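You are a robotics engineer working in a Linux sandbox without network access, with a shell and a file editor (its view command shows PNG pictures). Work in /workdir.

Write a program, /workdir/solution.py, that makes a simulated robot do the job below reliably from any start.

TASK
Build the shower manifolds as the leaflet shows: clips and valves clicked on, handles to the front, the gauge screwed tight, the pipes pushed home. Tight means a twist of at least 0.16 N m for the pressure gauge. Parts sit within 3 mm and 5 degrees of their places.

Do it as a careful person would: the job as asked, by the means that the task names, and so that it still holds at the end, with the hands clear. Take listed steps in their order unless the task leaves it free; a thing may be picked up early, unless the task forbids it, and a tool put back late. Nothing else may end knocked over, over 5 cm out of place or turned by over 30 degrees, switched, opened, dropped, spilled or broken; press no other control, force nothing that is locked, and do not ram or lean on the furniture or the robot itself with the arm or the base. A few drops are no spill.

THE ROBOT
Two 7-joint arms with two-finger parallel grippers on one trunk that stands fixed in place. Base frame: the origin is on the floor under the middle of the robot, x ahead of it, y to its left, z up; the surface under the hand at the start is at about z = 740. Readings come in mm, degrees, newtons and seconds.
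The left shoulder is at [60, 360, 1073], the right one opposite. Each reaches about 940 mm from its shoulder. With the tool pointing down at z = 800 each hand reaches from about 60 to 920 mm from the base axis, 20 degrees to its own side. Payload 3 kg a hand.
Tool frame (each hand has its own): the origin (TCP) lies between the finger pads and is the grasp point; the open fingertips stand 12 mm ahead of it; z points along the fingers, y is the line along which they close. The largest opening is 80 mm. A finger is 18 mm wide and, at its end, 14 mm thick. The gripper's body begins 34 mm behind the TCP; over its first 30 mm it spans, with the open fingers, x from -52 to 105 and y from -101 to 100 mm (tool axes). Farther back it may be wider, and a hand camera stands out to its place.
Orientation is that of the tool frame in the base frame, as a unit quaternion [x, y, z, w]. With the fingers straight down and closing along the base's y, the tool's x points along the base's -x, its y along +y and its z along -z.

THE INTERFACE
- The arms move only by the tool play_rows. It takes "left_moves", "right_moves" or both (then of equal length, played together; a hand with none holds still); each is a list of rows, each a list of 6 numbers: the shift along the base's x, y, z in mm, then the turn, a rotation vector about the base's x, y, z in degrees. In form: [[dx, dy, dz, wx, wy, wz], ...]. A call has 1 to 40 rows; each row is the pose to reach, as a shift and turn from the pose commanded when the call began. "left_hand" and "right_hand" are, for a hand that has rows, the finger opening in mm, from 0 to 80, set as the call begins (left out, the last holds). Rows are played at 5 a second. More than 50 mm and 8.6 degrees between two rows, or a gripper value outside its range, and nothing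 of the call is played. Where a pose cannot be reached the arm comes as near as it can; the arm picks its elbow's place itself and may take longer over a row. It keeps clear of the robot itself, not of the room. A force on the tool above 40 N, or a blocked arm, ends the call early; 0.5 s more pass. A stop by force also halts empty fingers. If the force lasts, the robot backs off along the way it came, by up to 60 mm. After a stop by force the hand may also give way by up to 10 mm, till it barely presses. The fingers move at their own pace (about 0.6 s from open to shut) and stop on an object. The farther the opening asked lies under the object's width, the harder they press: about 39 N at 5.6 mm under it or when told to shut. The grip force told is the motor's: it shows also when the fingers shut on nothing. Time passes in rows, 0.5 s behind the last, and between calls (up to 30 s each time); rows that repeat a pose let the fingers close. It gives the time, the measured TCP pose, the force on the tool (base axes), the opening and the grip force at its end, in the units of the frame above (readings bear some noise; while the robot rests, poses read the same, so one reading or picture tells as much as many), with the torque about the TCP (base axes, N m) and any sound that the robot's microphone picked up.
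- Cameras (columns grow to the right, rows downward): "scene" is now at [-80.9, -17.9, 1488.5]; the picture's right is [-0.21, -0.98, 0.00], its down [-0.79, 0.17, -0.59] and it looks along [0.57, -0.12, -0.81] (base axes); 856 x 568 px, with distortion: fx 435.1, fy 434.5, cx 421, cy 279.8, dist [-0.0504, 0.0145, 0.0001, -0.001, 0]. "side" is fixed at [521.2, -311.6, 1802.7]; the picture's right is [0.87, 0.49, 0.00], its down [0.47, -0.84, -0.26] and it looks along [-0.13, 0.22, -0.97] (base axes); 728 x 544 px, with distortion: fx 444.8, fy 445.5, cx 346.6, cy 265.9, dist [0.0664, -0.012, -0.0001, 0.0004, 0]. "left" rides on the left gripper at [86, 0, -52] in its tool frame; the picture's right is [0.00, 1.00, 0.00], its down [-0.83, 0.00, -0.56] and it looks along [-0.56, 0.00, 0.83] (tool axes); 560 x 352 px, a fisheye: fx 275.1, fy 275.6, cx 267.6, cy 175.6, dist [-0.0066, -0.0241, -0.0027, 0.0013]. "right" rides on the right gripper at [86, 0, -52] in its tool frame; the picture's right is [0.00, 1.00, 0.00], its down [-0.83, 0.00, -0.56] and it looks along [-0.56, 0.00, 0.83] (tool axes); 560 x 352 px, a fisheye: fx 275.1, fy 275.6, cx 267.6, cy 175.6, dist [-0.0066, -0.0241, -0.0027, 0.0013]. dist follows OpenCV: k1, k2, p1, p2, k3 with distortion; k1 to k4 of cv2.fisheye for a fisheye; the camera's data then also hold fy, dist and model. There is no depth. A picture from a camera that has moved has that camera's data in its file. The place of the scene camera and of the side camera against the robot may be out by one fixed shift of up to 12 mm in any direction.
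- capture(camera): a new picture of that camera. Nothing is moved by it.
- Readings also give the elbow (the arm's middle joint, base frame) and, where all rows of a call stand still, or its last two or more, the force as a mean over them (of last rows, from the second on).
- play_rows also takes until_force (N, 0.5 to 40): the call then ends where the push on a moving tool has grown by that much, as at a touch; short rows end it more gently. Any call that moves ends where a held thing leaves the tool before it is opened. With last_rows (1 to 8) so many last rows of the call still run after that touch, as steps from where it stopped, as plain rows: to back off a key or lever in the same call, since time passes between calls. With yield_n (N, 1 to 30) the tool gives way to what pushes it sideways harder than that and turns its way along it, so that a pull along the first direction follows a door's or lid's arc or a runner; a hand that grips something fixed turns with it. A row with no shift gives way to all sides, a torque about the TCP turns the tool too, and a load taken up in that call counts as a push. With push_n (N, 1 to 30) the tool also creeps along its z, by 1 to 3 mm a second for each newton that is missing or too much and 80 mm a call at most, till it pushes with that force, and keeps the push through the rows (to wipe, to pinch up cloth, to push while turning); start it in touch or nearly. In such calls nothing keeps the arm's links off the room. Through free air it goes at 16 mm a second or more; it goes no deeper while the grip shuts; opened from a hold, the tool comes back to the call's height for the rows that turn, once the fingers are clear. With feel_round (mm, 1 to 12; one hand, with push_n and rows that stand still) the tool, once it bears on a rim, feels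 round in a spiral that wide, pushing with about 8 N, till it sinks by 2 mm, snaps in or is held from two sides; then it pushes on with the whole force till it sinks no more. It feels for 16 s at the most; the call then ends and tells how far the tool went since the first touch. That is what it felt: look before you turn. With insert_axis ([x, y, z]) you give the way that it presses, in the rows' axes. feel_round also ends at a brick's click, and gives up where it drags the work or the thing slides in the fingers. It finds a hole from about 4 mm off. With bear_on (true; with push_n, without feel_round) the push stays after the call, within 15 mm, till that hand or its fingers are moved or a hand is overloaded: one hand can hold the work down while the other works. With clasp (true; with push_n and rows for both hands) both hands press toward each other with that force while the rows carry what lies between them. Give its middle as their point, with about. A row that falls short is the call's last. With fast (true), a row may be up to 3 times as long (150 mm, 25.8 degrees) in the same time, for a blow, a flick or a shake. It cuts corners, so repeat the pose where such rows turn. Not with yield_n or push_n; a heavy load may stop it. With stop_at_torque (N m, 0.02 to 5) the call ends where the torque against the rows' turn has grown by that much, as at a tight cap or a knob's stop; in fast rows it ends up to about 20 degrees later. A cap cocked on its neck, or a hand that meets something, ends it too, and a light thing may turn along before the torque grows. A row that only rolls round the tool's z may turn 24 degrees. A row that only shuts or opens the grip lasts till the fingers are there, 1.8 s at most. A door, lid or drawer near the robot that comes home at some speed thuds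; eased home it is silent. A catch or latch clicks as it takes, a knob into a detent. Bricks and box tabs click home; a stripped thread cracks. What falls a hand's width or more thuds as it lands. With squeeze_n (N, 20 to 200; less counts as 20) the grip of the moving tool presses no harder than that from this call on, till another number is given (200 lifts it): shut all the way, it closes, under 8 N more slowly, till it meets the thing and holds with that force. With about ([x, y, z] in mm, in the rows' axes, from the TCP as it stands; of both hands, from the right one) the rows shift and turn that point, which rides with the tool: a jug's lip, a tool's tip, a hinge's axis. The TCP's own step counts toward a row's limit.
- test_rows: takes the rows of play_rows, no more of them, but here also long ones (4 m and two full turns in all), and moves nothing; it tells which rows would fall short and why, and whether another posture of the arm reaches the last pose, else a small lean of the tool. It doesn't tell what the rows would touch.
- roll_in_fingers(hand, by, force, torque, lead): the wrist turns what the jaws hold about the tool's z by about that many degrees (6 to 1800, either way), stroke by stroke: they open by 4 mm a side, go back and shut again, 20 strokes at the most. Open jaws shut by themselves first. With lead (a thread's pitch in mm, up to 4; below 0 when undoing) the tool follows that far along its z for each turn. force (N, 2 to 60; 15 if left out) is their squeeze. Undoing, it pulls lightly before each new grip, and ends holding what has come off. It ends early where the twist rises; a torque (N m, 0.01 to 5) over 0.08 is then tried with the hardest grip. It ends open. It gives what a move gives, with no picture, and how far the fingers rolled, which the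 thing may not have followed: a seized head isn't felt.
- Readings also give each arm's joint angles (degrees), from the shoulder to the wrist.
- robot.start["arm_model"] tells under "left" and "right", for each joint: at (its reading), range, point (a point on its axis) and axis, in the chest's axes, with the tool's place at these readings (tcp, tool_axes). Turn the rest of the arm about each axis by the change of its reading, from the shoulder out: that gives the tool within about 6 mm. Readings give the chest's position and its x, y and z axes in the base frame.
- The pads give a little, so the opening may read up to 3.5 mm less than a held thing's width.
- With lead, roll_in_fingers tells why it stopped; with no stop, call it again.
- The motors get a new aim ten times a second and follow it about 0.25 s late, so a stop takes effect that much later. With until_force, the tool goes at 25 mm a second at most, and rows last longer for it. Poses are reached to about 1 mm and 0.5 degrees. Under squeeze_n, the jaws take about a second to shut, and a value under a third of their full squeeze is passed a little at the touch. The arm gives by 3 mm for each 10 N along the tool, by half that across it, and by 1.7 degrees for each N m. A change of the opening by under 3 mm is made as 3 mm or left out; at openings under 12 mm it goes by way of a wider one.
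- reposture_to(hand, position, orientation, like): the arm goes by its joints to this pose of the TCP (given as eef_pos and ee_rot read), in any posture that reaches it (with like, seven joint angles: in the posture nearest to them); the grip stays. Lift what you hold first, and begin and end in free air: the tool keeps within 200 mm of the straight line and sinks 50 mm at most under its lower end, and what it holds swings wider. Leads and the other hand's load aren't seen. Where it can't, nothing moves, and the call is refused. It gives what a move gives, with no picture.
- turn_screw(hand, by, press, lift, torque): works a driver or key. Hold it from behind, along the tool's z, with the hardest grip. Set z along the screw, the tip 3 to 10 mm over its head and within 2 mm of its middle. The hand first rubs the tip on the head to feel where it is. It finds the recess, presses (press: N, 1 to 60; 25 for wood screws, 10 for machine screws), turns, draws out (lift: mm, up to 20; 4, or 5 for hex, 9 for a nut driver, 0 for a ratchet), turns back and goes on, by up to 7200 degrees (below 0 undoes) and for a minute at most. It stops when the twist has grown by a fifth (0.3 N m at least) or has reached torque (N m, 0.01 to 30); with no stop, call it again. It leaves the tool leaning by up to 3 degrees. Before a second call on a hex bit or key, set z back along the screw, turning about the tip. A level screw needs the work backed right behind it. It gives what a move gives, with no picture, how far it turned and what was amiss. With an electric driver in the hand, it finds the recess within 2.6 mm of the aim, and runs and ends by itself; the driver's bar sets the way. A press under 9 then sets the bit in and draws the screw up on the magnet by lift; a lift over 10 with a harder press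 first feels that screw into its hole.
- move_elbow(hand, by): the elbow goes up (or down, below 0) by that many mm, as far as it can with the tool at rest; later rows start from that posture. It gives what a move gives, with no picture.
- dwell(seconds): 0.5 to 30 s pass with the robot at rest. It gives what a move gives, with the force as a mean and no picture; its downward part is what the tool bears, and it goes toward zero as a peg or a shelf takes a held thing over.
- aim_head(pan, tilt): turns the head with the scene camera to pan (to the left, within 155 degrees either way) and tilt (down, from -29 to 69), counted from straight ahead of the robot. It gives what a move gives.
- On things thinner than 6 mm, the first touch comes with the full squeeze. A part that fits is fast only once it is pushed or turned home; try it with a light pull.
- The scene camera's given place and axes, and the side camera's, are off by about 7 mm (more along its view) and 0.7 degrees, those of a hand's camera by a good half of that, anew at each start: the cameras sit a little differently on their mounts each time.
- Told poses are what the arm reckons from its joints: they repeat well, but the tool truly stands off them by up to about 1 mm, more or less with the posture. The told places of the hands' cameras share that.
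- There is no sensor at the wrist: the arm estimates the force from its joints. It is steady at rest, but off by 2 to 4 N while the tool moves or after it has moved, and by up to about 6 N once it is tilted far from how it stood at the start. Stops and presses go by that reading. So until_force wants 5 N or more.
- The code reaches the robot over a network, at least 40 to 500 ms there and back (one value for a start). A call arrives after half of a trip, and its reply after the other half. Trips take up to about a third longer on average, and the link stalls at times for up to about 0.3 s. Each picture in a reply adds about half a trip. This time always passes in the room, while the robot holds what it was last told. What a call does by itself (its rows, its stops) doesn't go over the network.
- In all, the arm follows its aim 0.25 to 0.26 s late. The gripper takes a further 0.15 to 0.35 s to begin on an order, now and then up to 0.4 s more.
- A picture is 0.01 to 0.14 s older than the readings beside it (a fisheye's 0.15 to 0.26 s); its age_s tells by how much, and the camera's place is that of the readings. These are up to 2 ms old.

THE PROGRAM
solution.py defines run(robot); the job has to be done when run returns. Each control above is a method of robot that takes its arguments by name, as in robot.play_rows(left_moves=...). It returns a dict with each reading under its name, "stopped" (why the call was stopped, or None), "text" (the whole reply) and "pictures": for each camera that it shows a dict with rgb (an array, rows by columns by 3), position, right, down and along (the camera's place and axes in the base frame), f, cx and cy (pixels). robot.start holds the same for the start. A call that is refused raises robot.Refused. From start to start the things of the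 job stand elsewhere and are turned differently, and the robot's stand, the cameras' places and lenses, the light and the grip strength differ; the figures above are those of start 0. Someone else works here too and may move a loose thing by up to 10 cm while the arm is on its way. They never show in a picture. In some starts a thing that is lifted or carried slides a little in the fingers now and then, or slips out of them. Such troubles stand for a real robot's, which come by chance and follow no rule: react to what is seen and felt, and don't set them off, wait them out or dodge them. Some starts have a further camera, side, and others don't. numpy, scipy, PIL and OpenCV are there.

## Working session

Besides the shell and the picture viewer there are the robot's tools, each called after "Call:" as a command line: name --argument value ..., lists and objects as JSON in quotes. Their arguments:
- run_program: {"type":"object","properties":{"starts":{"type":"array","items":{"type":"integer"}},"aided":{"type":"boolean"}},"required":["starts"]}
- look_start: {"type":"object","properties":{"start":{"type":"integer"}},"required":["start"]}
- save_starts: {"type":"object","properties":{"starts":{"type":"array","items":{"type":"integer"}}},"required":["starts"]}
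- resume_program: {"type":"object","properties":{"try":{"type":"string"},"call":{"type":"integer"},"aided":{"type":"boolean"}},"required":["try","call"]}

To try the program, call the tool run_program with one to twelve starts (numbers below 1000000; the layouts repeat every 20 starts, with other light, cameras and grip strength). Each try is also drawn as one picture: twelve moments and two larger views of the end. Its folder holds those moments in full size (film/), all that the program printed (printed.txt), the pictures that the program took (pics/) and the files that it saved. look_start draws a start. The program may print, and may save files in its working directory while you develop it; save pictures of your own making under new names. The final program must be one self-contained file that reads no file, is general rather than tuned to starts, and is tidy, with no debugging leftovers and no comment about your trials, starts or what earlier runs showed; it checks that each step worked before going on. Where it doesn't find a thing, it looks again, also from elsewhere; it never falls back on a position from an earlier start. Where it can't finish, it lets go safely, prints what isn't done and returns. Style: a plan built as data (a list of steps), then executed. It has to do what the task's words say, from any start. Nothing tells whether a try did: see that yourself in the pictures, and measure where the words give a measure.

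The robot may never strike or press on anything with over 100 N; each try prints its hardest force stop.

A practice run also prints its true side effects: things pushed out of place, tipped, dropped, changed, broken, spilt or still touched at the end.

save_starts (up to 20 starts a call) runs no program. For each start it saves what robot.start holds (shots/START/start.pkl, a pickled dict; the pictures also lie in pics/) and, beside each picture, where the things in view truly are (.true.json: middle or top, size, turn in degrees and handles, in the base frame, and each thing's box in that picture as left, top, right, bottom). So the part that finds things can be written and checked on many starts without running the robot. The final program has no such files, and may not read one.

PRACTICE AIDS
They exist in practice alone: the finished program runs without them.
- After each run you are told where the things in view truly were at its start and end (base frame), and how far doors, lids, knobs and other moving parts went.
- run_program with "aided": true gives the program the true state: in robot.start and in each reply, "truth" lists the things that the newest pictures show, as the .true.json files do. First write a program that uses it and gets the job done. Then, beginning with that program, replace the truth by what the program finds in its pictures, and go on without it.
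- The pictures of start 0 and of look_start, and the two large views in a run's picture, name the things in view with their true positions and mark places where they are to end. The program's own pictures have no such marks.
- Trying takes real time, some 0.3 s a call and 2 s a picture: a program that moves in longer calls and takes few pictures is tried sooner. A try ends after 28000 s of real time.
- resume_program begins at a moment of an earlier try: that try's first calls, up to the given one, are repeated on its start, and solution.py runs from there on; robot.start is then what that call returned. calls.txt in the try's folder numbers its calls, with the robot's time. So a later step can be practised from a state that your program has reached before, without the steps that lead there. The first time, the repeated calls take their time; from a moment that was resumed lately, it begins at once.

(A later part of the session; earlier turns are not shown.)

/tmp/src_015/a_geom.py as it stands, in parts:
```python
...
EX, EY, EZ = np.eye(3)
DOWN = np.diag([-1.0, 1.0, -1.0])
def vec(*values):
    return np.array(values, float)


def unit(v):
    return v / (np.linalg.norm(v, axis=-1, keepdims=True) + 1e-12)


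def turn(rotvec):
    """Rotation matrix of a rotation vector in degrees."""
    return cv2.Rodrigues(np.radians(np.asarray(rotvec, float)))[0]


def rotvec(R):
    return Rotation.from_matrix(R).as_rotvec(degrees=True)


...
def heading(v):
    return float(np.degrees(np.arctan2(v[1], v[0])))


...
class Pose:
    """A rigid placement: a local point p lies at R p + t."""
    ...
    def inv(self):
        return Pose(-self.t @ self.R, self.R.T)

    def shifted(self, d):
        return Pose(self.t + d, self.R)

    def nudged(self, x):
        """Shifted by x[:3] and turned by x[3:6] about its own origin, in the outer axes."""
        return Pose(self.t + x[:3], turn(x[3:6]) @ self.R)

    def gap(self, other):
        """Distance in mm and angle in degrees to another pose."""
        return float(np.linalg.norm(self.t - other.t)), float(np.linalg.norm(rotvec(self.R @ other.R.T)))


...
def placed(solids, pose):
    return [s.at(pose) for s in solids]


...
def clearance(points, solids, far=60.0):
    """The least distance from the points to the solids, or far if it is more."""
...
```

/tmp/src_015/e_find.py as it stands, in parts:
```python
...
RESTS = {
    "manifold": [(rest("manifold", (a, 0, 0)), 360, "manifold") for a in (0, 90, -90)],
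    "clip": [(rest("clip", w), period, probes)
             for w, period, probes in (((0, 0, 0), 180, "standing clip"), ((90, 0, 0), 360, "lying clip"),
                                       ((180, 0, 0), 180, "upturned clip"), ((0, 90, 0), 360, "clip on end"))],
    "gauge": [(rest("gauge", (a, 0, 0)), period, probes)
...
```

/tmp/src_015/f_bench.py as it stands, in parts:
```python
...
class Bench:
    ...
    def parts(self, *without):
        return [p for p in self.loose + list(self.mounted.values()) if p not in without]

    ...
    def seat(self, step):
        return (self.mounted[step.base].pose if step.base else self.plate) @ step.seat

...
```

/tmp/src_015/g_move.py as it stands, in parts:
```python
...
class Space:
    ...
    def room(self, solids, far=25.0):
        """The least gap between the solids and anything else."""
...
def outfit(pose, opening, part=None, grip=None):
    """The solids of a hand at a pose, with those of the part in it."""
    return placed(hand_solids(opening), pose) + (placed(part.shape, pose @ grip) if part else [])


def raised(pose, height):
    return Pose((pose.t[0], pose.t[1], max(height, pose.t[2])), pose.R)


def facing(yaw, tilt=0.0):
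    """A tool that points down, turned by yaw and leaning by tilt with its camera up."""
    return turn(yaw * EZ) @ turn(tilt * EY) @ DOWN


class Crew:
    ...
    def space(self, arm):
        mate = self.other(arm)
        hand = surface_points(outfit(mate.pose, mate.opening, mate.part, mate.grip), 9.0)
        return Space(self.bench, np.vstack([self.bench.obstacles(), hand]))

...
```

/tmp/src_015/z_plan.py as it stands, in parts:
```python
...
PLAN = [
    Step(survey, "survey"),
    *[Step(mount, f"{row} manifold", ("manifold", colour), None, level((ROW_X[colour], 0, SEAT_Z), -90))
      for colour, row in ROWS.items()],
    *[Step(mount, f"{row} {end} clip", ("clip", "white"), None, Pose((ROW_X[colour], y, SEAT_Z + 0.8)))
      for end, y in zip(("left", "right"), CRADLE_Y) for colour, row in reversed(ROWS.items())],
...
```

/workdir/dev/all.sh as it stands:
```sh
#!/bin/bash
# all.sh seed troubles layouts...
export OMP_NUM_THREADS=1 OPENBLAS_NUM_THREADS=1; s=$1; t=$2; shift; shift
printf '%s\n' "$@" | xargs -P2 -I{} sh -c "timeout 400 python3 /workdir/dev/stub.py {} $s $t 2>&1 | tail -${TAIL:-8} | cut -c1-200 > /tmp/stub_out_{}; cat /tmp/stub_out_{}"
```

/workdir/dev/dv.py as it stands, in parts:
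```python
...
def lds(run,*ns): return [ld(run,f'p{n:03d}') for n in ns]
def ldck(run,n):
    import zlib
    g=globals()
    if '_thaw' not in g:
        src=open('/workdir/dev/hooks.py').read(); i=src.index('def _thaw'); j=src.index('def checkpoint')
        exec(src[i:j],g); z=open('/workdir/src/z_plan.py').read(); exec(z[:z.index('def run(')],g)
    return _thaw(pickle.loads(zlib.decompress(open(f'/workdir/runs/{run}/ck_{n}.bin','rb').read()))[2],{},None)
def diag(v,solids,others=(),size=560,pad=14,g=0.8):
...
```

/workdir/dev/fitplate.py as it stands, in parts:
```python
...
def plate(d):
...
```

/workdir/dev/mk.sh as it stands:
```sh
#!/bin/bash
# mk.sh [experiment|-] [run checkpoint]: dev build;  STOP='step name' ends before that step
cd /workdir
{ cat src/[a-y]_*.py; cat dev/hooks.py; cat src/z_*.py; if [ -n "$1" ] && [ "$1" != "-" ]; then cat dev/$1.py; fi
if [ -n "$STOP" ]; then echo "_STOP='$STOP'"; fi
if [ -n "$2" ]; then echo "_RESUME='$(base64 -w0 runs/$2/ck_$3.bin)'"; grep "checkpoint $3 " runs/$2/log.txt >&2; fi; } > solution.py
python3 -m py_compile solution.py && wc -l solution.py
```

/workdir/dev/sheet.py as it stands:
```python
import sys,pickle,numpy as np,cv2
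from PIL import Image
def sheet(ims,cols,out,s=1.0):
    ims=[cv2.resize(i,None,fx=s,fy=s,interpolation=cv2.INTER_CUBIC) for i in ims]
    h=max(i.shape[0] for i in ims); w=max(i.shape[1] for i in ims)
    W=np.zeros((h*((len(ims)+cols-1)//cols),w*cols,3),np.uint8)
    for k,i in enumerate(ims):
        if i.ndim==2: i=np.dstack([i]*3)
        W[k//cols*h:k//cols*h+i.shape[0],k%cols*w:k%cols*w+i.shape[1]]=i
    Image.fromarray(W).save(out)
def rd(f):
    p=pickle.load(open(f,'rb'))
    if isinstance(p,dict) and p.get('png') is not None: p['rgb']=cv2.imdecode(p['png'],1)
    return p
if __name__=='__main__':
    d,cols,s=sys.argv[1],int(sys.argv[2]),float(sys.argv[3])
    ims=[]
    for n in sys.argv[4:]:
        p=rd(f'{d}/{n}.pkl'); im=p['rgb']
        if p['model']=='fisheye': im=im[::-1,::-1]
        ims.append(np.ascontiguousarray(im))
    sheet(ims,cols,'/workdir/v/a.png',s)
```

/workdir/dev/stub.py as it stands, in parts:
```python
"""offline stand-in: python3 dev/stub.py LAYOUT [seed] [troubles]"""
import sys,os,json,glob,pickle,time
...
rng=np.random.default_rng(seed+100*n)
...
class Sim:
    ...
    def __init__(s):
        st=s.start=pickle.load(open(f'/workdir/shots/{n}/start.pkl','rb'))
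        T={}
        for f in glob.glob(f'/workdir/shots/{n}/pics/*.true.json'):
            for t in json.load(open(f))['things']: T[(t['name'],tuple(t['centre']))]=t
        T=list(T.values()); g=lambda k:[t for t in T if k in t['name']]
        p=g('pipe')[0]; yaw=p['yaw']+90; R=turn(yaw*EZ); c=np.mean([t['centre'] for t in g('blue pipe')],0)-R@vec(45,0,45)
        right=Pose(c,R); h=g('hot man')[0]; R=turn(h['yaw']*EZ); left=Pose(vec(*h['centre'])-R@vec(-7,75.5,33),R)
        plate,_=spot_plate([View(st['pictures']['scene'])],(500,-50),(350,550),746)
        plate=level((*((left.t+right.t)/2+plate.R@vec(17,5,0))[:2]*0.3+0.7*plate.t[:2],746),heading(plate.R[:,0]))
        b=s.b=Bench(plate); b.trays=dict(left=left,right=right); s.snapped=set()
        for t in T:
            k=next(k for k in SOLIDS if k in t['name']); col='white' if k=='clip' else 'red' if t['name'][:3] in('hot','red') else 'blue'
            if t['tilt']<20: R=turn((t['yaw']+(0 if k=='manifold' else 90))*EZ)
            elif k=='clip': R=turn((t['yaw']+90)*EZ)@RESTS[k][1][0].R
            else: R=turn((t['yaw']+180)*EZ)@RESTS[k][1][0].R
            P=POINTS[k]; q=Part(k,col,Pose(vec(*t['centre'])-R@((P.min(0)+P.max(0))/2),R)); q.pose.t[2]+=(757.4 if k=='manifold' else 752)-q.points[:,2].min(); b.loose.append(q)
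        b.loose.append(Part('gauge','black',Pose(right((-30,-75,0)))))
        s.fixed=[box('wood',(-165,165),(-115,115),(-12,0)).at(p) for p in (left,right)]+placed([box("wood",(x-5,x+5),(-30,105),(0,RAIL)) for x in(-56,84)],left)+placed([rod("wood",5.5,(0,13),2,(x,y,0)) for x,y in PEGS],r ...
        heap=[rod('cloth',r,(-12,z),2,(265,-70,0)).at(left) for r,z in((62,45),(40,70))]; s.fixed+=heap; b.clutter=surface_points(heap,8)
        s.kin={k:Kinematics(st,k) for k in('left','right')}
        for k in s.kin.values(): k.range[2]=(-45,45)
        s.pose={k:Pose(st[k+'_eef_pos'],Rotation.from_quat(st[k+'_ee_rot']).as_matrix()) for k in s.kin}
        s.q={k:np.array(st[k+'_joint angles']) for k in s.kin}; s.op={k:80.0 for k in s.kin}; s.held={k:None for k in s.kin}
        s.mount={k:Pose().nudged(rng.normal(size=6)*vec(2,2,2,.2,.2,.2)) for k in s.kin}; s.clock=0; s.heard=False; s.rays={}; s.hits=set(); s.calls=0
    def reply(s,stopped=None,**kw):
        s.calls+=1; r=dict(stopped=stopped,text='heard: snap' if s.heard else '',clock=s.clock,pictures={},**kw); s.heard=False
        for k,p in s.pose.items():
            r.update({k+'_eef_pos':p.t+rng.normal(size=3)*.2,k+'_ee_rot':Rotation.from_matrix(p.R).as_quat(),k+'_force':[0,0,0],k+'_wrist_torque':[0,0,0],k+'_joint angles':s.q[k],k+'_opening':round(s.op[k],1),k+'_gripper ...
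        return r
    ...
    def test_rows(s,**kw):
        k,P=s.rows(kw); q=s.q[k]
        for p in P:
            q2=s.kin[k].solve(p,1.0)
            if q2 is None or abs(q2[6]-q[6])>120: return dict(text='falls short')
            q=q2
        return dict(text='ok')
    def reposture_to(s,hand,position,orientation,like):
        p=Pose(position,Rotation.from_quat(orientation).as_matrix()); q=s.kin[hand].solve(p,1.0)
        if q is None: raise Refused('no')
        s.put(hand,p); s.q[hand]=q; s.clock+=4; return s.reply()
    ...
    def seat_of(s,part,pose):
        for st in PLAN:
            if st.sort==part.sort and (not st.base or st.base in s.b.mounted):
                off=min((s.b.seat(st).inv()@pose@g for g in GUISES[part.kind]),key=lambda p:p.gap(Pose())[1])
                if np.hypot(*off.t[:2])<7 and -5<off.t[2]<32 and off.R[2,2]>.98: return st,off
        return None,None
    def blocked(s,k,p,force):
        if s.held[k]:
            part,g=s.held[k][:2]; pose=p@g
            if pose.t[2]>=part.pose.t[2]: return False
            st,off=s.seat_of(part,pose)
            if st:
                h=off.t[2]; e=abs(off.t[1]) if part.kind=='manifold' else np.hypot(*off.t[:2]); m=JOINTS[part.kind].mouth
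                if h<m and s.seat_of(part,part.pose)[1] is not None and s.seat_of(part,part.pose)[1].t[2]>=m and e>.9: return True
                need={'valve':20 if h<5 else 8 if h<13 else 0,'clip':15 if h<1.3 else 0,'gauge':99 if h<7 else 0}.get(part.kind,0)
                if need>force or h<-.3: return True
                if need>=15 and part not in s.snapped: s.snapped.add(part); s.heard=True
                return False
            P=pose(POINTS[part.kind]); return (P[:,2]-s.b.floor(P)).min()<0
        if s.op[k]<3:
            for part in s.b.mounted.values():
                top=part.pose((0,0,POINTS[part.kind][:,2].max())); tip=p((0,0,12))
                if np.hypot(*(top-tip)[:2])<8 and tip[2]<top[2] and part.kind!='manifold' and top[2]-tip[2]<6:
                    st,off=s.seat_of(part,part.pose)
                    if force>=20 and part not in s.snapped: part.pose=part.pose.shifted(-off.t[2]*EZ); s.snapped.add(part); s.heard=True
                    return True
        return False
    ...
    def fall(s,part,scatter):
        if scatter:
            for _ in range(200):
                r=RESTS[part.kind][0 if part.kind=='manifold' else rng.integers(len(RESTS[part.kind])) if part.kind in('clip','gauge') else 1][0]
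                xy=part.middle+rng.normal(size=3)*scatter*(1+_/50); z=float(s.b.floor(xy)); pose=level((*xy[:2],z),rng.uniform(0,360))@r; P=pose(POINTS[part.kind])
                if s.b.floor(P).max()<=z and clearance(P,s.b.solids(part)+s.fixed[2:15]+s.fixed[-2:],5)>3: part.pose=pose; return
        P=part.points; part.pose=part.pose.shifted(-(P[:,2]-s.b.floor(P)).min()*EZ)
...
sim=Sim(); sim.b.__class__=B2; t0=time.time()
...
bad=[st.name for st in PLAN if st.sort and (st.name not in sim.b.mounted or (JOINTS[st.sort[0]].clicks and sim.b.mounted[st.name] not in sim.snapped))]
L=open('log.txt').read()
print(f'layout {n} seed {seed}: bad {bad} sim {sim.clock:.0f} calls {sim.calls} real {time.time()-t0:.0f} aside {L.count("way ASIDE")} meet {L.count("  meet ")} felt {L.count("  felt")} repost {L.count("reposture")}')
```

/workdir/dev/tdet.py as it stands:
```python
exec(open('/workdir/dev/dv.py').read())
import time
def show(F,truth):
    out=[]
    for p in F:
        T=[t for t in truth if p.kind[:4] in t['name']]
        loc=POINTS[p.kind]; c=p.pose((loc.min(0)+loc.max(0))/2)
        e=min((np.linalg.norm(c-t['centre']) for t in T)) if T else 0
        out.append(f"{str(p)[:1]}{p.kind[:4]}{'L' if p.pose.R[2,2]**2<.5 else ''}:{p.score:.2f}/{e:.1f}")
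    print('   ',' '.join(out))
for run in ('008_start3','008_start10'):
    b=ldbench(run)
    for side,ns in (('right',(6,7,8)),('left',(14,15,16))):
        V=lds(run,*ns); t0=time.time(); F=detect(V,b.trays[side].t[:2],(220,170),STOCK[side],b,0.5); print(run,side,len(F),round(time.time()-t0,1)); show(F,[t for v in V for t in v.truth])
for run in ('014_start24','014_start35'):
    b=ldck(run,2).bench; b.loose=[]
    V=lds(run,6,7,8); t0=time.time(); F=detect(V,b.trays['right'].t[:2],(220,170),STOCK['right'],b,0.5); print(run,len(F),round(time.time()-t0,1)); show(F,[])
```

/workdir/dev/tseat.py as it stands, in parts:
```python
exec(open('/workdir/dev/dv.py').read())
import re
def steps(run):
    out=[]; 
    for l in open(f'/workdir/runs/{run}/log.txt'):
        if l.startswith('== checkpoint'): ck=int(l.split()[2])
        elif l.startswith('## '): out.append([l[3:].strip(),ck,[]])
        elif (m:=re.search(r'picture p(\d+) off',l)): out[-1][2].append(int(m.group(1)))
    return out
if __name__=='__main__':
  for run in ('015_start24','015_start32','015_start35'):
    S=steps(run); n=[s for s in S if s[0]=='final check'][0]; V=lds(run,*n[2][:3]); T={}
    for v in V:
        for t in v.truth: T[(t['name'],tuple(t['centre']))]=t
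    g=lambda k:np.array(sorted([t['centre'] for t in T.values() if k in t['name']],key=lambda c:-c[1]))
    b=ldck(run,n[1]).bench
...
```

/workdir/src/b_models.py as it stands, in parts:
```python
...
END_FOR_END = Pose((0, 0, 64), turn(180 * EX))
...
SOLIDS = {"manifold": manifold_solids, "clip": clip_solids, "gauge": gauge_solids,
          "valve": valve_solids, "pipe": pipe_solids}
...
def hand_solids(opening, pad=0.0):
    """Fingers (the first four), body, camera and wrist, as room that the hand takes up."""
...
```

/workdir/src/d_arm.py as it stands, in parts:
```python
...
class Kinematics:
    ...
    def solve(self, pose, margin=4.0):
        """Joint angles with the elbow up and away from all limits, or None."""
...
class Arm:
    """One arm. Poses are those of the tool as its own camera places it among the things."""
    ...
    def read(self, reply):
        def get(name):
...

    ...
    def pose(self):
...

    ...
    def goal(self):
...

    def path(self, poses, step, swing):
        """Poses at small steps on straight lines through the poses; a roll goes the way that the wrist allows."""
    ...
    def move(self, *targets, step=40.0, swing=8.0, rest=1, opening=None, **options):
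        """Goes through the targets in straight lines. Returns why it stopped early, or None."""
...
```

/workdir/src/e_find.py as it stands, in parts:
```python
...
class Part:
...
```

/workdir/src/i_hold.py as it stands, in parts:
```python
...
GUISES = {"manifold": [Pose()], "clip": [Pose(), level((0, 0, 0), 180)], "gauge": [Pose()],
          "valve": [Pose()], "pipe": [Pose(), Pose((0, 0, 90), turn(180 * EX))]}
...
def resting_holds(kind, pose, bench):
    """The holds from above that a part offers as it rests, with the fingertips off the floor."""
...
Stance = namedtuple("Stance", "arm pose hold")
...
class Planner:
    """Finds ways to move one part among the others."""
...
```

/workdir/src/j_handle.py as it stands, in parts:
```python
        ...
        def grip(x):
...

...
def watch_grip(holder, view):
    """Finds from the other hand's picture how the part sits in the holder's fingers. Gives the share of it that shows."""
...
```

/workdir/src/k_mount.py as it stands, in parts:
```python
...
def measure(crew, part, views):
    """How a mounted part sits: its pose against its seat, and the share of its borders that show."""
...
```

```bash
cd /workdir && cat > /tmp/t.py <<'E'
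exec(open('/workdir/dev/tseat.py').read().split("if __name__")[0])
import time
np.set_printoptions(precision=1)
num=lambda s:np.array([float(x) for x in s.split()])
class H: pass
ims=[]
for run,pics in (('015_start35',(65,73)),('015_start27',(57,61,68,72,76))):
    L=open(f'/workdir/runs/{run}/log.txt').read().split('\n')
    for n in pics:
        i=next(k for k,l in enumerate(L) if f'picture p{n:03d} ' in l); side=L[i].split()[1]; o='L' if side=='R' else 'R'
        l=next(l for l in L[i::-1] if f'] {o} at [' in l); t,w=re.findall(r'\[([^\]]*)\]',l)[1:3]
        l=next(l for l in L[i::-1] if l.startswith('  pick')); ht,hw=re.findall(r'\[([^\]]*)\]',l)[2:4]
        v=lds(run,n)[0]
        for slide in ((0,0,0,0,0,0),(5,0,-4,0,-18,0)):
            h=H(); h.goal=Pose(num(t),turn(num(w))@DOWN); g0=Pose(num(ht),turn(num(hw))).inv(); h.grip=Pose().nudged(np.array(slide,float))@g0; h.opening=25; h.part=Part('valve','blue' if '35' in run else 'red',Pose())
            log=lambda *a:None
            t0=time.time(); s=watch_grip(h,v); h.part.pose=h.goal@h.grip
            print(run[-2:],n,round(s,2),h.grip.t-g0.t,rotvec(h.grip.R@g0.R.T),round(time.time()-t0,1))
        ims.append(diag(v,h.part.solids,placed(hand_solids(25,1.5),h.goal),size=380))
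sheet(ims,4,'/workdir/v/a.png')
# handle of the mounted valve in start 32
S=steps('015_start32'); s=[s for s in S if s[0]=='blue valve 1'][-1]; log=print
for ck,ns in ((s[1]+1,s[2][-1:]),([x for x in S if x[0]=='final check'][0][1],[x for x in S if x[0]=='final check'][0][2][:3])):
    crew=ldck('015_start32',ck)
    for p in crew.bench.parts(): p.shape=SOLIDS[p.kind](p.colour)
    for p in crew.bench.mounted.values():
        if p.kind=='valve' and (len(ns)>1 or p.step.name=='blue valve 1'): measure(crew,p,lds('015_start32',*ns))
E
python3 /tmp/t.py 2>&1 | grep -v '  base'; python3 dev/tdet.py
```

```text
35 65 0.92 [-1.1 -0.3  0.5] [-1.8  0.6 -0.4] 0.0
35 65 0.92 [-1.3 -0.3  0.7] [-1.9  0.7 -0.5] 0.4
35 73 0.94 [1.2 0.6 0.6] [ 3.2  0.1 -0.9] 0.0
35 73 0.92 [1.  1.1 0.1] [ 3.7  0.8 -0.2] 0.3
27 57 0.79 [0.  1.  1.2] [-4.8 -0.3 -0. ] 0.0
27 57 0.77 [0.1 1.  1.1] [-4.8 -0.3 -0. ] 0.3
27 61 0.77 [-1.5  0.3  1.2] [ 2.9 -2.  -1. ] 0.0
27 61 0.73 [-1.9 -0.6  4.2] [ 2.1 -3.8 -1.4] 0.3
27 68 0.77 [1.5 0.6 0.7] [ 2.4 -0.   0.6] 0.0
27 68 0.77 [1.6 0.7 0.7] [ 2.4 -0.1  0.6] 0.3
27 72 0.85 [-1.4  0.2 -0.4] [-1.3  0.6 -0.4] 0.0
27 72 0.85 [-1.5  0.2 -0.4] [-1.3  0.7 -0.5] 0.3
27 76 0.89 [-0.9  0.6  1. ] [-0.1  0.3 -0.3] 0.0
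27 76 0.88 [-1.   0.6  1.1] [-0.1  0.4 -0.3] 0.3
  sits blue valve 1 0.93 [-0.5 -0.3  0.8] [ -0.6  -0.1 -38.1]
  sits red valve 1 0.93 [-0.5  0.  -0.1] [-0.   0.6  0.5]
  sits red valve 2 0.91 [-0.9 -0.3 -0. ] [-0.   0.3 -0.4]
  sits blue valve 1 0.92 [ 0.   0.2 -0.3] [  0.1   0.  -39. ]
  sits blue valve 2 0.93 [-0. -0. -0.] [-0.2  0.1 -0.3]
  sits blue valve 3 0.96 [ 0.2 -0.1 -0.1] [-0.  -0.   0.4]
008_start3 right 11 2.1
    bpipe:0.99/0.1 rpipe:1.00/0.8 rpipe:0.98/1.1 bpipe:0.97/0.2 ggaug:0.99/0.0 rvalv:0.92/0.9 rvalv:0.95/0.2 bvalv:0.93/1.2 bvalv:0.97/0.3 bpipe:0.99/0.6 bvalvL:0.83/1.7
008_start3 left 6 4.8
    cclip:0.88/0.9 cclipL:0.81/1.0 rmani:0.80/2.1 bmani:0.81/1.6 cclip:0.79/0.8 cclip:0.75/0.7
008_start10 right 11 2.0
    bpipe:0.97/1.4 bpipe:0.99/1.2 rpipe:1.00/1.1 rpipe:0.99/1.2 bvalv:0.95/1.5 bvalv:0.96/0.9 rvalv:0.93/0.8 bvalv:0.97/1.6 rvalv:0.92/1.6 ggaug:0.99/0.0 bpipe:0.99/2.0
008_start10 left 6 4.9
    cclip:0.85/1.5 cclip:0.84/1.5 rmani:0.83/1.1 bmani:0.80/1.2 cclip:0.79/0.8 cclip:0.73/1.1
014_start24 11 1.8
    ggaug:0.96/0.0 bpipe:0.99/0.0 rpipe:0.98/0.0 bpipe:0.97/0.0 rpipe:0.99/0.0 bvalv:0.88/0.0 rvalv:0.89/0.0 bvalv:0.86/0.0 bvalv:0.89/0.0 bpipe:1.00/0.0 rvalvL:0.72/0.0
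014_start35 11 2.6
    bpipe:0.98/0.0 ggaug:0.93/0.0 bpipe:1.00/0.0 rpipe:0.98/0.0 rpipe:0.98/0.0 rvalv:0.90/0.0 bvalv:0.95/0.0 rvalv:0.91/0.0 bpipe:1.00/0.0 bvalv:0.79/0.0 bvalvL:0.77/0.0
```

View /workdir/v/a.png

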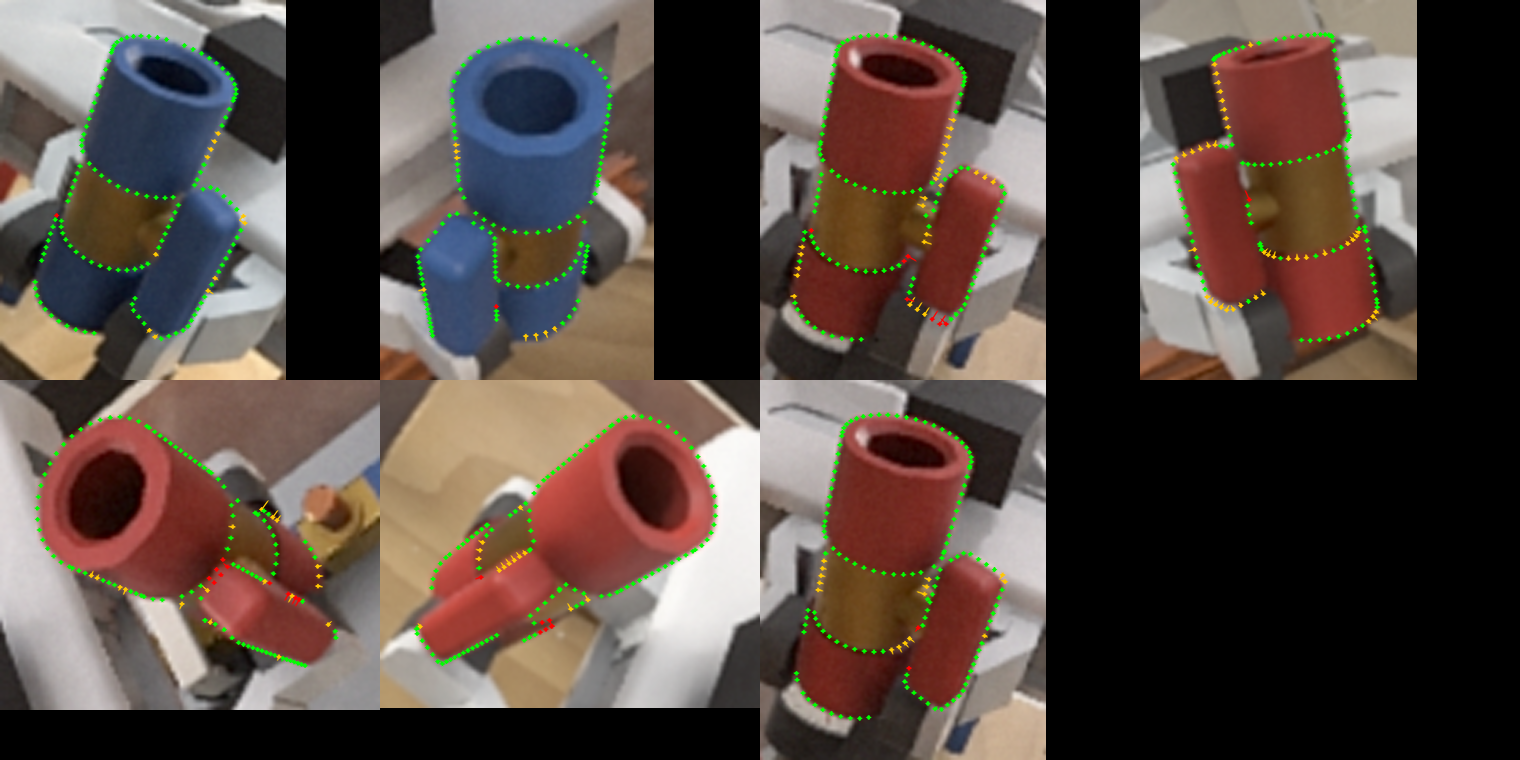

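```bash
cd /workdir && python3 - <<'E'
s=open('dev/stub.py').read()
s=s.replace("else: R=turn((t['yaw']+180)*EZ)@RESTS[k][1][0].R","else: R=turn((t['yaw']+180)*EZ)@RESTS[k][1][0].R@(END_FOR_END.R if rng.random()<.6 else np.eye(3))\n            if k=='valve' and t['tilt']<20 and os.environ.get('FLIP') and not hasattr(s,'fl'): s.fl=1; R=R@END_FOR_END.R")
s=s.replace("for g in GUISES[part.kind]),key=lambda p:p.gap(Pose())[1])\n                if np","for g in GUISES[part.kind]+[END_FOR_END]*(part.kind=='valve')),key=lambda p:-p.R[2,2]+p.gap(Pose())[1]/1e4)\n                if np")
s=s.replace("if need>force or h<-.3: return True","if part.kind=='valve' and pose.R[2,2]<0: need=0\n                if need>force or h<-.3: return True")
s=s.replace("if part.kind in('clip','gauge') else 1][0]","if part.kind in('clip','gauge') else 1][0]@(END_FOR_END if part.kind=='valve' and rng.random()<.5 else Pose())")
s=s.replace("def reposture_to(s,hand,position,orientation,like):","def reposture_to(s,hand,position,orientation,like=None):")
s=s.replace("L=open('log.txt').read()","bad+=[k+' askew' for k,p in sim.b.mounted.items() if p.kind=='valve' and abs(heading(p.pose.R[:,0])-heading(sim.b.plate.R[:,0]))>5]\nL=open('log.txt').read()")
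open('dev/stub.py','w').write(s)
E
dev/all.sh 0 0 3 4 5 7 8 9 13 15 17 18 19; FLIP=1 dev/all.sh 1 0 10 12
```

```text
layout 3 seed 0: bad [] sim 692 calls 290 real 43 aside 1 meet 2 felt 0 repost 0
layout 4 seed 0: bad [] sim 731 calls 314 real 43 aside 3 meet 2 felt 0 repost 0
layout 5 seed 0: bad [] sim 700 calls 295 real 44 aside 1 meet 3 felt 0 repost 0
layout 7 seed 0: bad [] sim 774 calls 321 real 51 aside 1 meet 5 felt 0 repost 0
layout 8 seed 0: bad [] sim 728 calls 301 real 47 aside 2 meet 2 felt 0 repost 0
layout 9 seed 0: bad [] sim 664 calls 281 real 46 aside 1 meet 1 felt 0 repost 1
layout 13 seed 0: bad [] sim 680 calls 287 real 43 aside 2 meet 1 felt 0 repost 0
layout 15 seed 0: bad [] sim 706 calls 303 real 42 aside 1 meet 3 felt 0 repost 0
layout 17 seed 0: bad [] sim 713 calls 300 real 44 aside 2 meet 2 felt 0 repost 0
layout 18 seed 0: bad [] sim 689 calls 295 real 41 aside 2 meet 1 felt 0 repost 0
layout 19 seed 0: bad [] sim 663 calls 280 real 40 aside 1 meet 1 felt 0 repost 0
red valve 2: the red valve is upside down
layout 12 seed 1: bad [] sim 684 calls 288 real 41 aside 1 meet 1 felt 0 repost 0
red valve 2: the red valve is upside down
layout 10 seed 1: bad [] sim 684 calls 289 real 42 aside 1 meet 1 felt 0 repost 0
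```

```bash
cd /workdir && TAIL=12 dev/all.sh 2 1 0 1 2 3 4 5 6 7 8 9 10 11 12 13 14 15 2>&1 | cut -c1-170
```

```text
MOVED blue valve
blue valve 3: the fingers missed the blue valve
layout 0 seed 2: bad [] sim 667 calls 285 real 43 aside 1 meet 1 felt 0 repost 0
MOVED clip
cold right clip: the fingers missed the clip
layout 1 seed 2: bad [] sim 692 calls 297 real 44 aside 2 meet 1 felt 0 repost 0
hot left clip: the clip is not where it was
MOVED clip
COLLISION left clip -4.9
cold right clip: the fingers missed the clip
SLID red valve
blue valve 3: no hand can get at a blue valve
blue valve 3: no hand can get at a blue valve
blue valve 3: no hand can get at a blue valve
blue valve 3: no hand can get at a blue valve
blue valve 3: no hand can get at a blue valve
not done: blue valve 3, red pipe 1, red pipe 2, blue pipe 1, blue pipe 2, blue pipe 3, final check, clearing the hands
layout 3 seed 2: bad ['blue valve 3', 'red pipe 1', 'red pipe 2', 'blue pipe 1', 'blue pipe 2', 'blue pipe 3'] sim 563 calls 233 real 38 aside 0 meet 1 felt 0 repost 0
MOVED red valve
red valve 1: the red valve is not where it was
MOVED blue valve
blue valve 1: the blue valve is not where it was
SLID blue valve
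layout 2 seed 2: bad [] sim 680 calls 293 real 44 aside 0 meet 2 felt 0 repost 1
MOVED blue valve
DROPPED clip [-1.  0.  0.]
hot right clip: the clip slipped out of the fingers
hot right clip: the clip has slid too far to be handed over
hot right clip: the clip has slid too far to be handed over
hot right clip: the clip has slid too far to be handed over
hot right clip: the clip has slid too far to be handed over
not done: hot right clip, gauge, red valve 1, red valve 2, blue valve 1, blue valve 2, blue valve 3, red pipe 1, red pipe 2, blue pipe 1, blue pipe 2, blue pipe 3, final 
SLID clip
layout 4 seed 2: bad ['hot right clip', 'gauge', 'red valve 1', 'red valve 2', 'blue valve 1', 'blue valve 2', 'blue valve 3', 'red pipe 1', 'red pipe 2', 'blue pipe 1', 
blue valve 2: the blue valve is not where it was
MOVED blue valve
blue valve 2: the blue valve is not where it was
MOVED blue valve
blue valve 3: the blue valve is not where it was
MOVED blue pipe
blue pipe 3: the fingers missed the blue pipe
MOVED blue pipe
COLLISION right blue pipe -0.9
DROPPED blue pipe [0. 1. 0.]
blue pipe 3: the blue pipe slipped out of the fingers
layout 5 seed 2: bad [] sim 859 calls 376 real 57 aside 2 meet 4 felt 0 repost 1
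MOVED red valve
red valve 2: the red valve is not where it was
layout 6 seed 2: bad [] sim 695 calls 292 real 43 aside 1 meet 2 felt 0 repost 0
SLID red manifold
SLID gauge
DROPPED red valve [0.3 1.  0. ]
red valve 2: the red valve slipped out of the fingers
MOVED red valve
red valve 2: the red valve is not where it was
MOVED blue valve
blue valve 1: the blue valve is not where it was
MOVED blue valve
blue valve 1: the fingers missed the blue valve
layout 7 seed 2: bad [] sim 1039 calls 403 real 62 aside 4 meet 5 felt 1 repost 0
MOVED clip
cold right clip: the clip is not where it was
MOVED clip
hot right clip: the fingers missed the clip
MOVED clip
hot right clip: the clip is not where it was
MOVED clip
MOVED red valve
red valve 1: the fingers missed the red valve
MOVED red valve
red valve 2: the fingers missed the red valve
layout 8 seed 2: bad [] sim 794 calls 343 real 52 aside 1 meet 2 felt 0 repost 0
DROPPED clip [-1.  0.  0.]
cold right clip: the clip slipped out of the fingers
cold right clip: the clip has slid too far to be handed over
cold right clip: the clip has slid too far to be handed over
cold right clip: the clip has slid too far to be handed over
cold right clip: the clip has slid too far to be handed over
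not done: cold right clip, hot right clip, gauge, red valve 1, red valve 2, blue valve 1, blue valve 2, blue valve 3, red pipe 1, red pipe 2, blue pipe 1, blue pipe 2, bl
layout 10 seed 2: bad ['cold right clip', 'hot right clip', 'gauge', 'red valve 1', 'red valve 2', 'blue valve 1', 'blue valve 2', 'blue valve 3', 'red pipe 1', 'red pipe
SLID blue manifold
MOVED blue valve
blue valve 1: the blue valve is not where it was
layout 9 seed 2: bad [] sim 676 calls 288 real 48 aside 1 meet 1 felt 0 repost 1
SLID clip
MOVED gauge
gauge: the gauge is not where it was
SLID gauge
MOVED red valve
COLLISION right red valve -0.8
red valve 2: the fingers missed the red valve
MOVED blue pipe
blue pipe 2: the fingers missed the blue pipe
layout 11 seed 2: bad [] sim 714 calls 309 real 48 aside 1 meet 1 felt 0 repost 0
hot manifold: the red manifold slipped out of the fingers
hot manifold: no part for the hot manifold is in sight
MOVED clip
hot manifold: no part for the hot manifold is in sight
hot manifold: no part for the hot manifold is in sight
MOVED red pipe
MOVED clip
MOVED clip
MOVED clip
hot manifold: no part for the hot manifold is in sight
not done: hot manifold, cold manifold, cold left clip, hot left clip, cold right clip, hot right clip, gauge, red valve 1, red valve 2, blue valve 1, blue valve 2, blue v
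layout 12 seed 2: bad ['hot manifold', 'cold manifold', 'cold left clip', 'hot left clip', 'cold right clip', 'hot right clip', 'gauge', 'red valve 1', 'red valve 2', 'bl
gauge: the fingers missed the gauge
MOVED blue pipe
gauge: a blue pipe is not where it was
SLID red valve
SLID blue valve
SLID blue valve
SLID red pipe
DROPPED blue pipe [0. 1. 0.]
blue pipe 3: the blue pipe slipped out of the fingers
MOVED blue pipe
blue pipe 3: the blue pipe is not where it was
layout 13 seed 2: bad [] sim 811 calls 353 real 55 aside 3 meet 2 felt 1 repost 0
SLID blue manifold
MOVED clip
hot left clip: the clip is not where it was
MOVED red valve
red valve 2: the red valve is not where it was
DROPPED red valve [0.3 1.  0. ]
red valve 2: the red valve slipped out of the fingers
MOVED blue valve
red valve 2: the blue valve is not where it was
SLID blue valve
SLID blue pipe
layout 14 seed 2: bad [] sim 766 calls 341 real 50 aside 3 meet 2 felt 0 repost 0
DROPPED blue valve [0.3 1.  0. ]
blue valve 1: the blue valve slipped out of the fingers
MOVED blue valve
blue valve 1: the blue valve is not where it was
MOVED blue valve
blue valve 3: the blue valve is not where it was
MOVED blue pipe
MOVED red pipe
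red pipe 1: the fingers missed the red pipe
layout 15 seed 2: bad [] sim 853 calls 368 real 54 aside 2 meet 4 felt 0 repost 1
```

```bash
cd /workdir && f(){ grep -vE '^  \[[0-9.]+\] [LR] ' /tmp/stub/$1/log.txt | sed -n "/$2/,\$p" | sed -E 's/ +/ /g' | cut -c1-170 | head -$3; }; f 3_2 '## blue valve 3' 8; echo; f 10_2 'DROPPED' 22; echo; f 12_2 'DROPPED' 10
```

```text
## blue valve 3
 examine 1.0 [ 287.8 -468.7 764.1] [ 0.3 0.9 -0. ]
 waist -0.99
!! TROUBLE blue valve 3 no hand can get at a blue valve
== checkpoint 16 call 273 picture 0 real 34 cpu 34
## blue valve 3
!! TROUBLE blue valve 3 no hand can get at a blue valve
== checkpoint 17 call 282 picture 0 real 36 cpu 35

!! DROPPED clip [437.4 37.3 777.9] [-1. 0. 0.]
!! TROUBLE cold right clip the clip slipped out of the fingers
 found clip [437.5 37.2 778. ] [-1. -0. -0.] 0.93
== checkpoint 7 call 135 picture 0 real 18 cpu 18
## cold right clip
 way mount clip 152 left right [437.5 37.2 778. ] [ 499.9 -258.9 760.9] [470. 104. 858.7]
 pick clip 1.0 [ 0. -0.1 -0. ] [ 0.1 0.1 -0. ] hold [-23.4 0. 12. ] [-0. 77.9 0. ] 27
 grip 0.99 [ 0.1 0. -0.2] [-0. 0.1 0. ]
 loose 0.99 [ 0.1 0. -0.2] [-0. 0. 0.]
 meet 0.96 [0.3 0.1 0.3] [ 0.2 -0.1 -0.1]
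!! TROUBLE cold right clip the clip has slid too far to be handed over
 grip 0.97 [ 0.2 -0.1 -0.3] [-0.1 0.1 -0.1]
 loose 0.97 [ 0.3 -0.1 -0.4] [-0.1 0.1 -0.2]
== checkpoint 8 call 157 picture 0 real 21 cpu 21
## cold right clip
 way mount clip 131 left right [463.1 76.5 778. ] [ 499.9 -258.9 760.9] [470. 104. 858.7]
 pick clip 1.0 [-0.1 0. 0.2] [0. 0. 0.] hold [-23.4 0. 12. ] [-0. 78. 0.] 27
 grip 0.98 [-0.2 -0. 0.3] [ 0. 0. -0.]
 loose 0.98 [-0.4 -0. 0.4] [ 0. 0.1 -0. ]
 meet 0.96 [0.1 0.2 0. ] [ 0.3 -0.1 0. ]
!! TROUBLE cold right clip the clip has slid too far to be handed over
 grip 0.94 [-0.1 -0.2 0. ] [ 0. 0.1 -0.2]

!! DROPPED red manifold [609. 512.8 754.6] [0. 0. 1.]
!! TROUBLE hot manifold the red manifold slipped out of the fingers
 no viewpoint [712.1 -62.4 770. ] 250 90 25
 no viewpoint [ 712.1 -382.4 770. ] 260 -30 25
 no viewpoint [ 712.1 -382.4 770. ] 250 90 25
== checkpoint 3 call 156 picture 0 real 26 cpu 27
## hot manifold
!! TROUBLE hot manifold no part for the hot manifold is in sight
!! MOVED clip [573.6 126. 757.7]
 gone clip [571.9 176.2 769.9]
```

```bash
cd /workdir && cat > /tmp/t.py <<'E'
exec(open('/workdir/dev/dv.py').read())
os.system('rm -rf /workdir/runs/stub; ln -s /tmp/stub/3_2 /workdir/runs/stub')
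crew=ldck('stub',16); b=crew.bench
p=[p for p in b.loose if p.kind=='valve'][0]; st=next(s for s in PLAN if s.name=='blue valve 3'); seats=[b.seat(st)]
print(p.middle,p.pose.R, [ (str(q),q.middle) for q in b.loose if q is not p and np.linalg.norm(q.middle-p.middle)<200])
pl=Planner(crew,p); H=resting_holds('valve',p.pose,b); arm=crew.arms['right']
print(len(H))
import collections; c=collections.Counter()
for h in H:
    s=Stance(arm,p.pose,h); tool=p.pose@h.tool; room=pl.space.room(outfit(tool,h.opening),6); q=[arm.kin.solve(tool.shifted(u*EZ)) for u in (0,60,110)]
    if room>1.5: print(h.tool.t.round(),'lean',tool.R[:,2],'room %.1f'%room,[None if x is None else int(x[3]) for x in q])
E
python3 /tmp/t.py | head -50
```

```text
[ 287.86 -468.68  764.06] [[ 0.53 -0.18 -0.83]
 [-0.78  0.26 -0.56]
 [ 0.32  0.95 -0.  ]] [('blue pipe', array([ 463.98, -484.97,  797.2 ])), ('blue pipe', array([ 462.97, -410.02,  797.25]))]
36
[0. 1. 4.] lean [-0.  0. -1.] room 4.4 [168, None, None]
[1. 2. 4.] lean [ 0.17  0.12 -0.98] room 2.3 [161, None, None]
[0. 1. 4.] lean [-0.  0. -1.] room 4.4 [169, None, None]
[1. 2. 4.] lean [ 0.17  0.12 -0.98] room 2.3 [161, None, None]
[2. 6. 4.] lean [ 0.1  -0.14 -0.98] room 4.1 [None, None, None]
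[2. 6. 4.] lean [ 0.1  -0.14 -0.98] room 4.1 [158, None, None]
[2. 6. 4.] lean [-0.1   0.14 -0.98] room 4.1 [169, None, None]
[2. 6. 4.] lean [-0.1   0.14 -0.98] room 4.1 [169, None, None]
[ 1.  3. 60.] lean [ 0.17  0.12 -0.98] room 2.7 [164, None, None]
[ 1.  3. 60.] lean [ 0.17  0.12 -0.98] room 2.7 [164, None, None]
[ 2.  6. 60.] lean [-0.1   0.14 -0.98] room 4.1 [None, None, None]
[ 2.  6. 60.] lean [-0.1   0.14 -0.98] room 4.1 [None, None, None]
[ 1.  3. 32.] lean [ 0.12 -0.17 -0.98] room 2.0 [None, None, None]
[ 1.  3. 32.] lean [ 0.12 -0.17 -0.98] room 2.0 [158, None, None]
```

```bash
cd /workdir && cat >> /tmp/t.py <<'E'
print(arm.kin.range.tolist(), arm.kin.shoulder)
for h in H:
    s=Stance(arm,p.pose,h); tool=p.pose@h.tool; room=pl.space.room(outfit(tool,h.opening),6)
    if room>1.5:
        out=unit((tool.t-arm.kin.shoulder)*vec(1,1,0))
        f=lambda P:(lambda x:'-' if x is None else int(x[3]))(arm.kin.solve(P))
        print(h.tool.t.round(),'yaw',round(heading(-tool.R[:,0])),tool.R[:,2],[f(tool.shifted(u*EZ)) for u in (0,20,40,60)],'slant',[f(tool.shifted(u*EZ+out*(u-20)*.8)) for u in (40,60,110,160)])
E
python3 /tmp/t.py | tail -15
```

```text
[[-164.0, 164.0], [-99.0, 99.0], [-28.0, 28.0], [6.0, 174.0], [-164.0, 164.0], [-33.0, 179.0], [-209.0, 119.0]] [  60.04 -359.98 1072.8 ]
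[0. 1. 4.] yaw -146 [-0.  0. -1.] [168, 170, '-', '-'] slant ['-', '-', '-', '-']
[1. 2. 4.] yaw -146 [ 0.17  0.12 -0.98] [161, 165, '-', '-'] slant [168, '-', 169, 162]
[0. 1. 4.] yaw 34 [-0.  0. -1.] [169, 170, '-', '-'] slant ['-', '-', 167, 159]
[1. 2. 4.] yaw 34 [ 0.17  0.12 -0.98] [161, 165, '-', '-'] slant [168, '-', 169, 162]
[2. 6. 4.] yaw -146 [ 0.1  -0.14 -0.98] ['-', 157, 168, '-'] slant [170, '-', '-', '-']
[2. 6. 4.] yaw 34 [ 0.1  -0.14 -0.98] [158, 162, 169, '-'] slant [168, '-', 170, 163]
[2. 6. 4.] yaw -146 [-0.1   0.14 -0.98] [169, '-', '-', '-'] slant ['-', 168, 161, 152]
[2. 6. 4.] yaw 34 [-0.1   0.14 -0.98] [169, '-', '-', '-'] slant ['-', 168, 161, 152]
[ 1.  3. 60.] yaw -146 [ 0.17  0.12 -0.98] [164, 169, '-', '-'] slant ['-', '-', '-', 166]
[ 1.  3. 60.] yaw 34 [ 0.17  0.12 -0.98] [164, 169, '-', '-'] slant ['-', '-', '-', 166]
[ 2.  6. 60.] yaw -146 [-0.1   0.14 -0.98] ['-', '-', '-', '-'] slant ['-', '-', 165, 157]
[ 2.  6. 60.] yaw 34 [-0.1   0.14 -0.98] ['-', '-', '-', '-'] slant ['-', '-', 165, 157]
[ 1.  3. 32.] yaw -56 [ 0.12 -0.17 -0.98] ['-', '-', '-', '-'] slant ['-', '-', '-', 168]
[ 1.  3. 32.] yaw 124 [ 0.12 -0.17 -0.98] [158, 161, 167, '-'] slant [165, '-', '-', 168]
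```

```bash
cd /workdir && cat >> /tmp/t.py <<'E'
print('ALL')
T=b.trays['right']; print('valve in tray',T.inv()(p.middle),T.inv()(p.pose.t),T.inv()(p.pose((0,0,64))),T.inv()(p.pose((-27,0,31))))
for h in H:
    tool=p.pose@h.tool; room=pl.space.room(outfit(tool,h.opening),6); f=lambda P:(lambda x:'-' if x is None else int(x[3]))(arm.kin.solve(P))
    if f(tool.shifted(60*EZ))!='-': print(h.tool.t.round(),'yaw',round(heading(-tool.R[:,0])),tool.R[:,2],'room %.1f'%room,round(h.cost),[f(tool.shifted(u*EZ)) for u in (0,60,110)],[round(clearance(pl.space.points,[s],6),1) for s in outfit(tool,h.opening)[:7]])
E
python3 /tmp/t.py | sed -n '/ALL/,$p'; python3 dev/sheet.py runs/008_start3 2 1.3 p006 p007
```

```text
ALL
valve in tray [-130.47   19.89   12.01] [-103.68   37.39   12.15] [-157.26    2.4    11.87] [-143.58   41.87    3.33]
[ 1.  4. 32.] yaw -56 [-0.23  0.34 -0.91] room 1.3 33 [164, 167, 167] [1.3, 6, 6, 6, 6, 6, 6]
[ 1.  4. 32.] yaw 124 [-0.23  0.34 -0.91] room 1.3 33 [164, 167, 167] [6, 6, 1.3, 6, 6, 6, 6]
```

View /workdir/v/a.png

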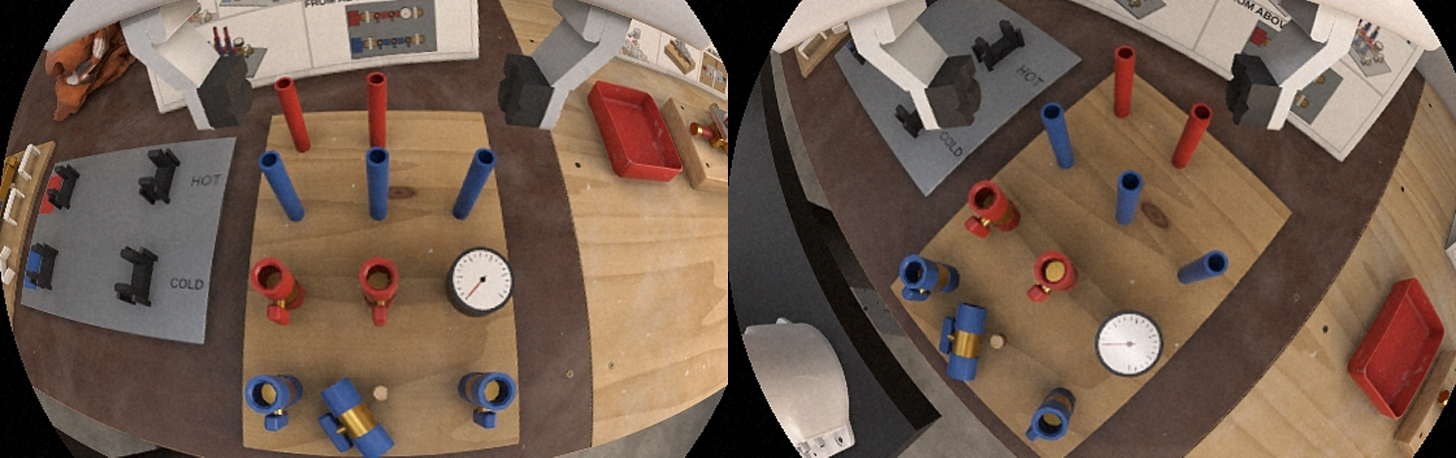

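```bash
cd /workdir && cat > dev/e10.py <<'E'
def run(robot):
    arm=Arm(robot,'right'); sh=arm.kin.shoulder
    for head in (-25,25):
        d=turn(head*EZ)@EX
        for yaw in (34,-56):
            arm.move(Pose(vec(*(sh+430*d)[:2],950),facing(yaw)))
            for z in (900,850,800,765):
                row=''
                for r in range(330,130,-20):
                    T=Pose(vec(*(sh+r*d)[:2],z),facing(yaw))
                    rows=arm.rows(arm.path([arm.goal,raised(T,z+60),T],60,25)); t=robot.test_rows(right_moves=rows)['text']
                    row+=('.' if 'short' not in t else 'p' if 'another posture' in t and 'no other' not in t else 'X')+('.' if arm.kin.solve(T) is not None else 'X')+' '
                    if 'short' in t: last=t
                print(head,yaw,z,row)
    print(last[:500])
    T=Pose(vec(*(sh+230*(turn(-25*EZ)@EX))[:2],900),facing(34)); print(arm.move(T),arm.joints,arm.reply['right_elbow'],arm.pose.t-T.t)
E
dev/mk.sh e10
```

```text
2182 solution.py
```

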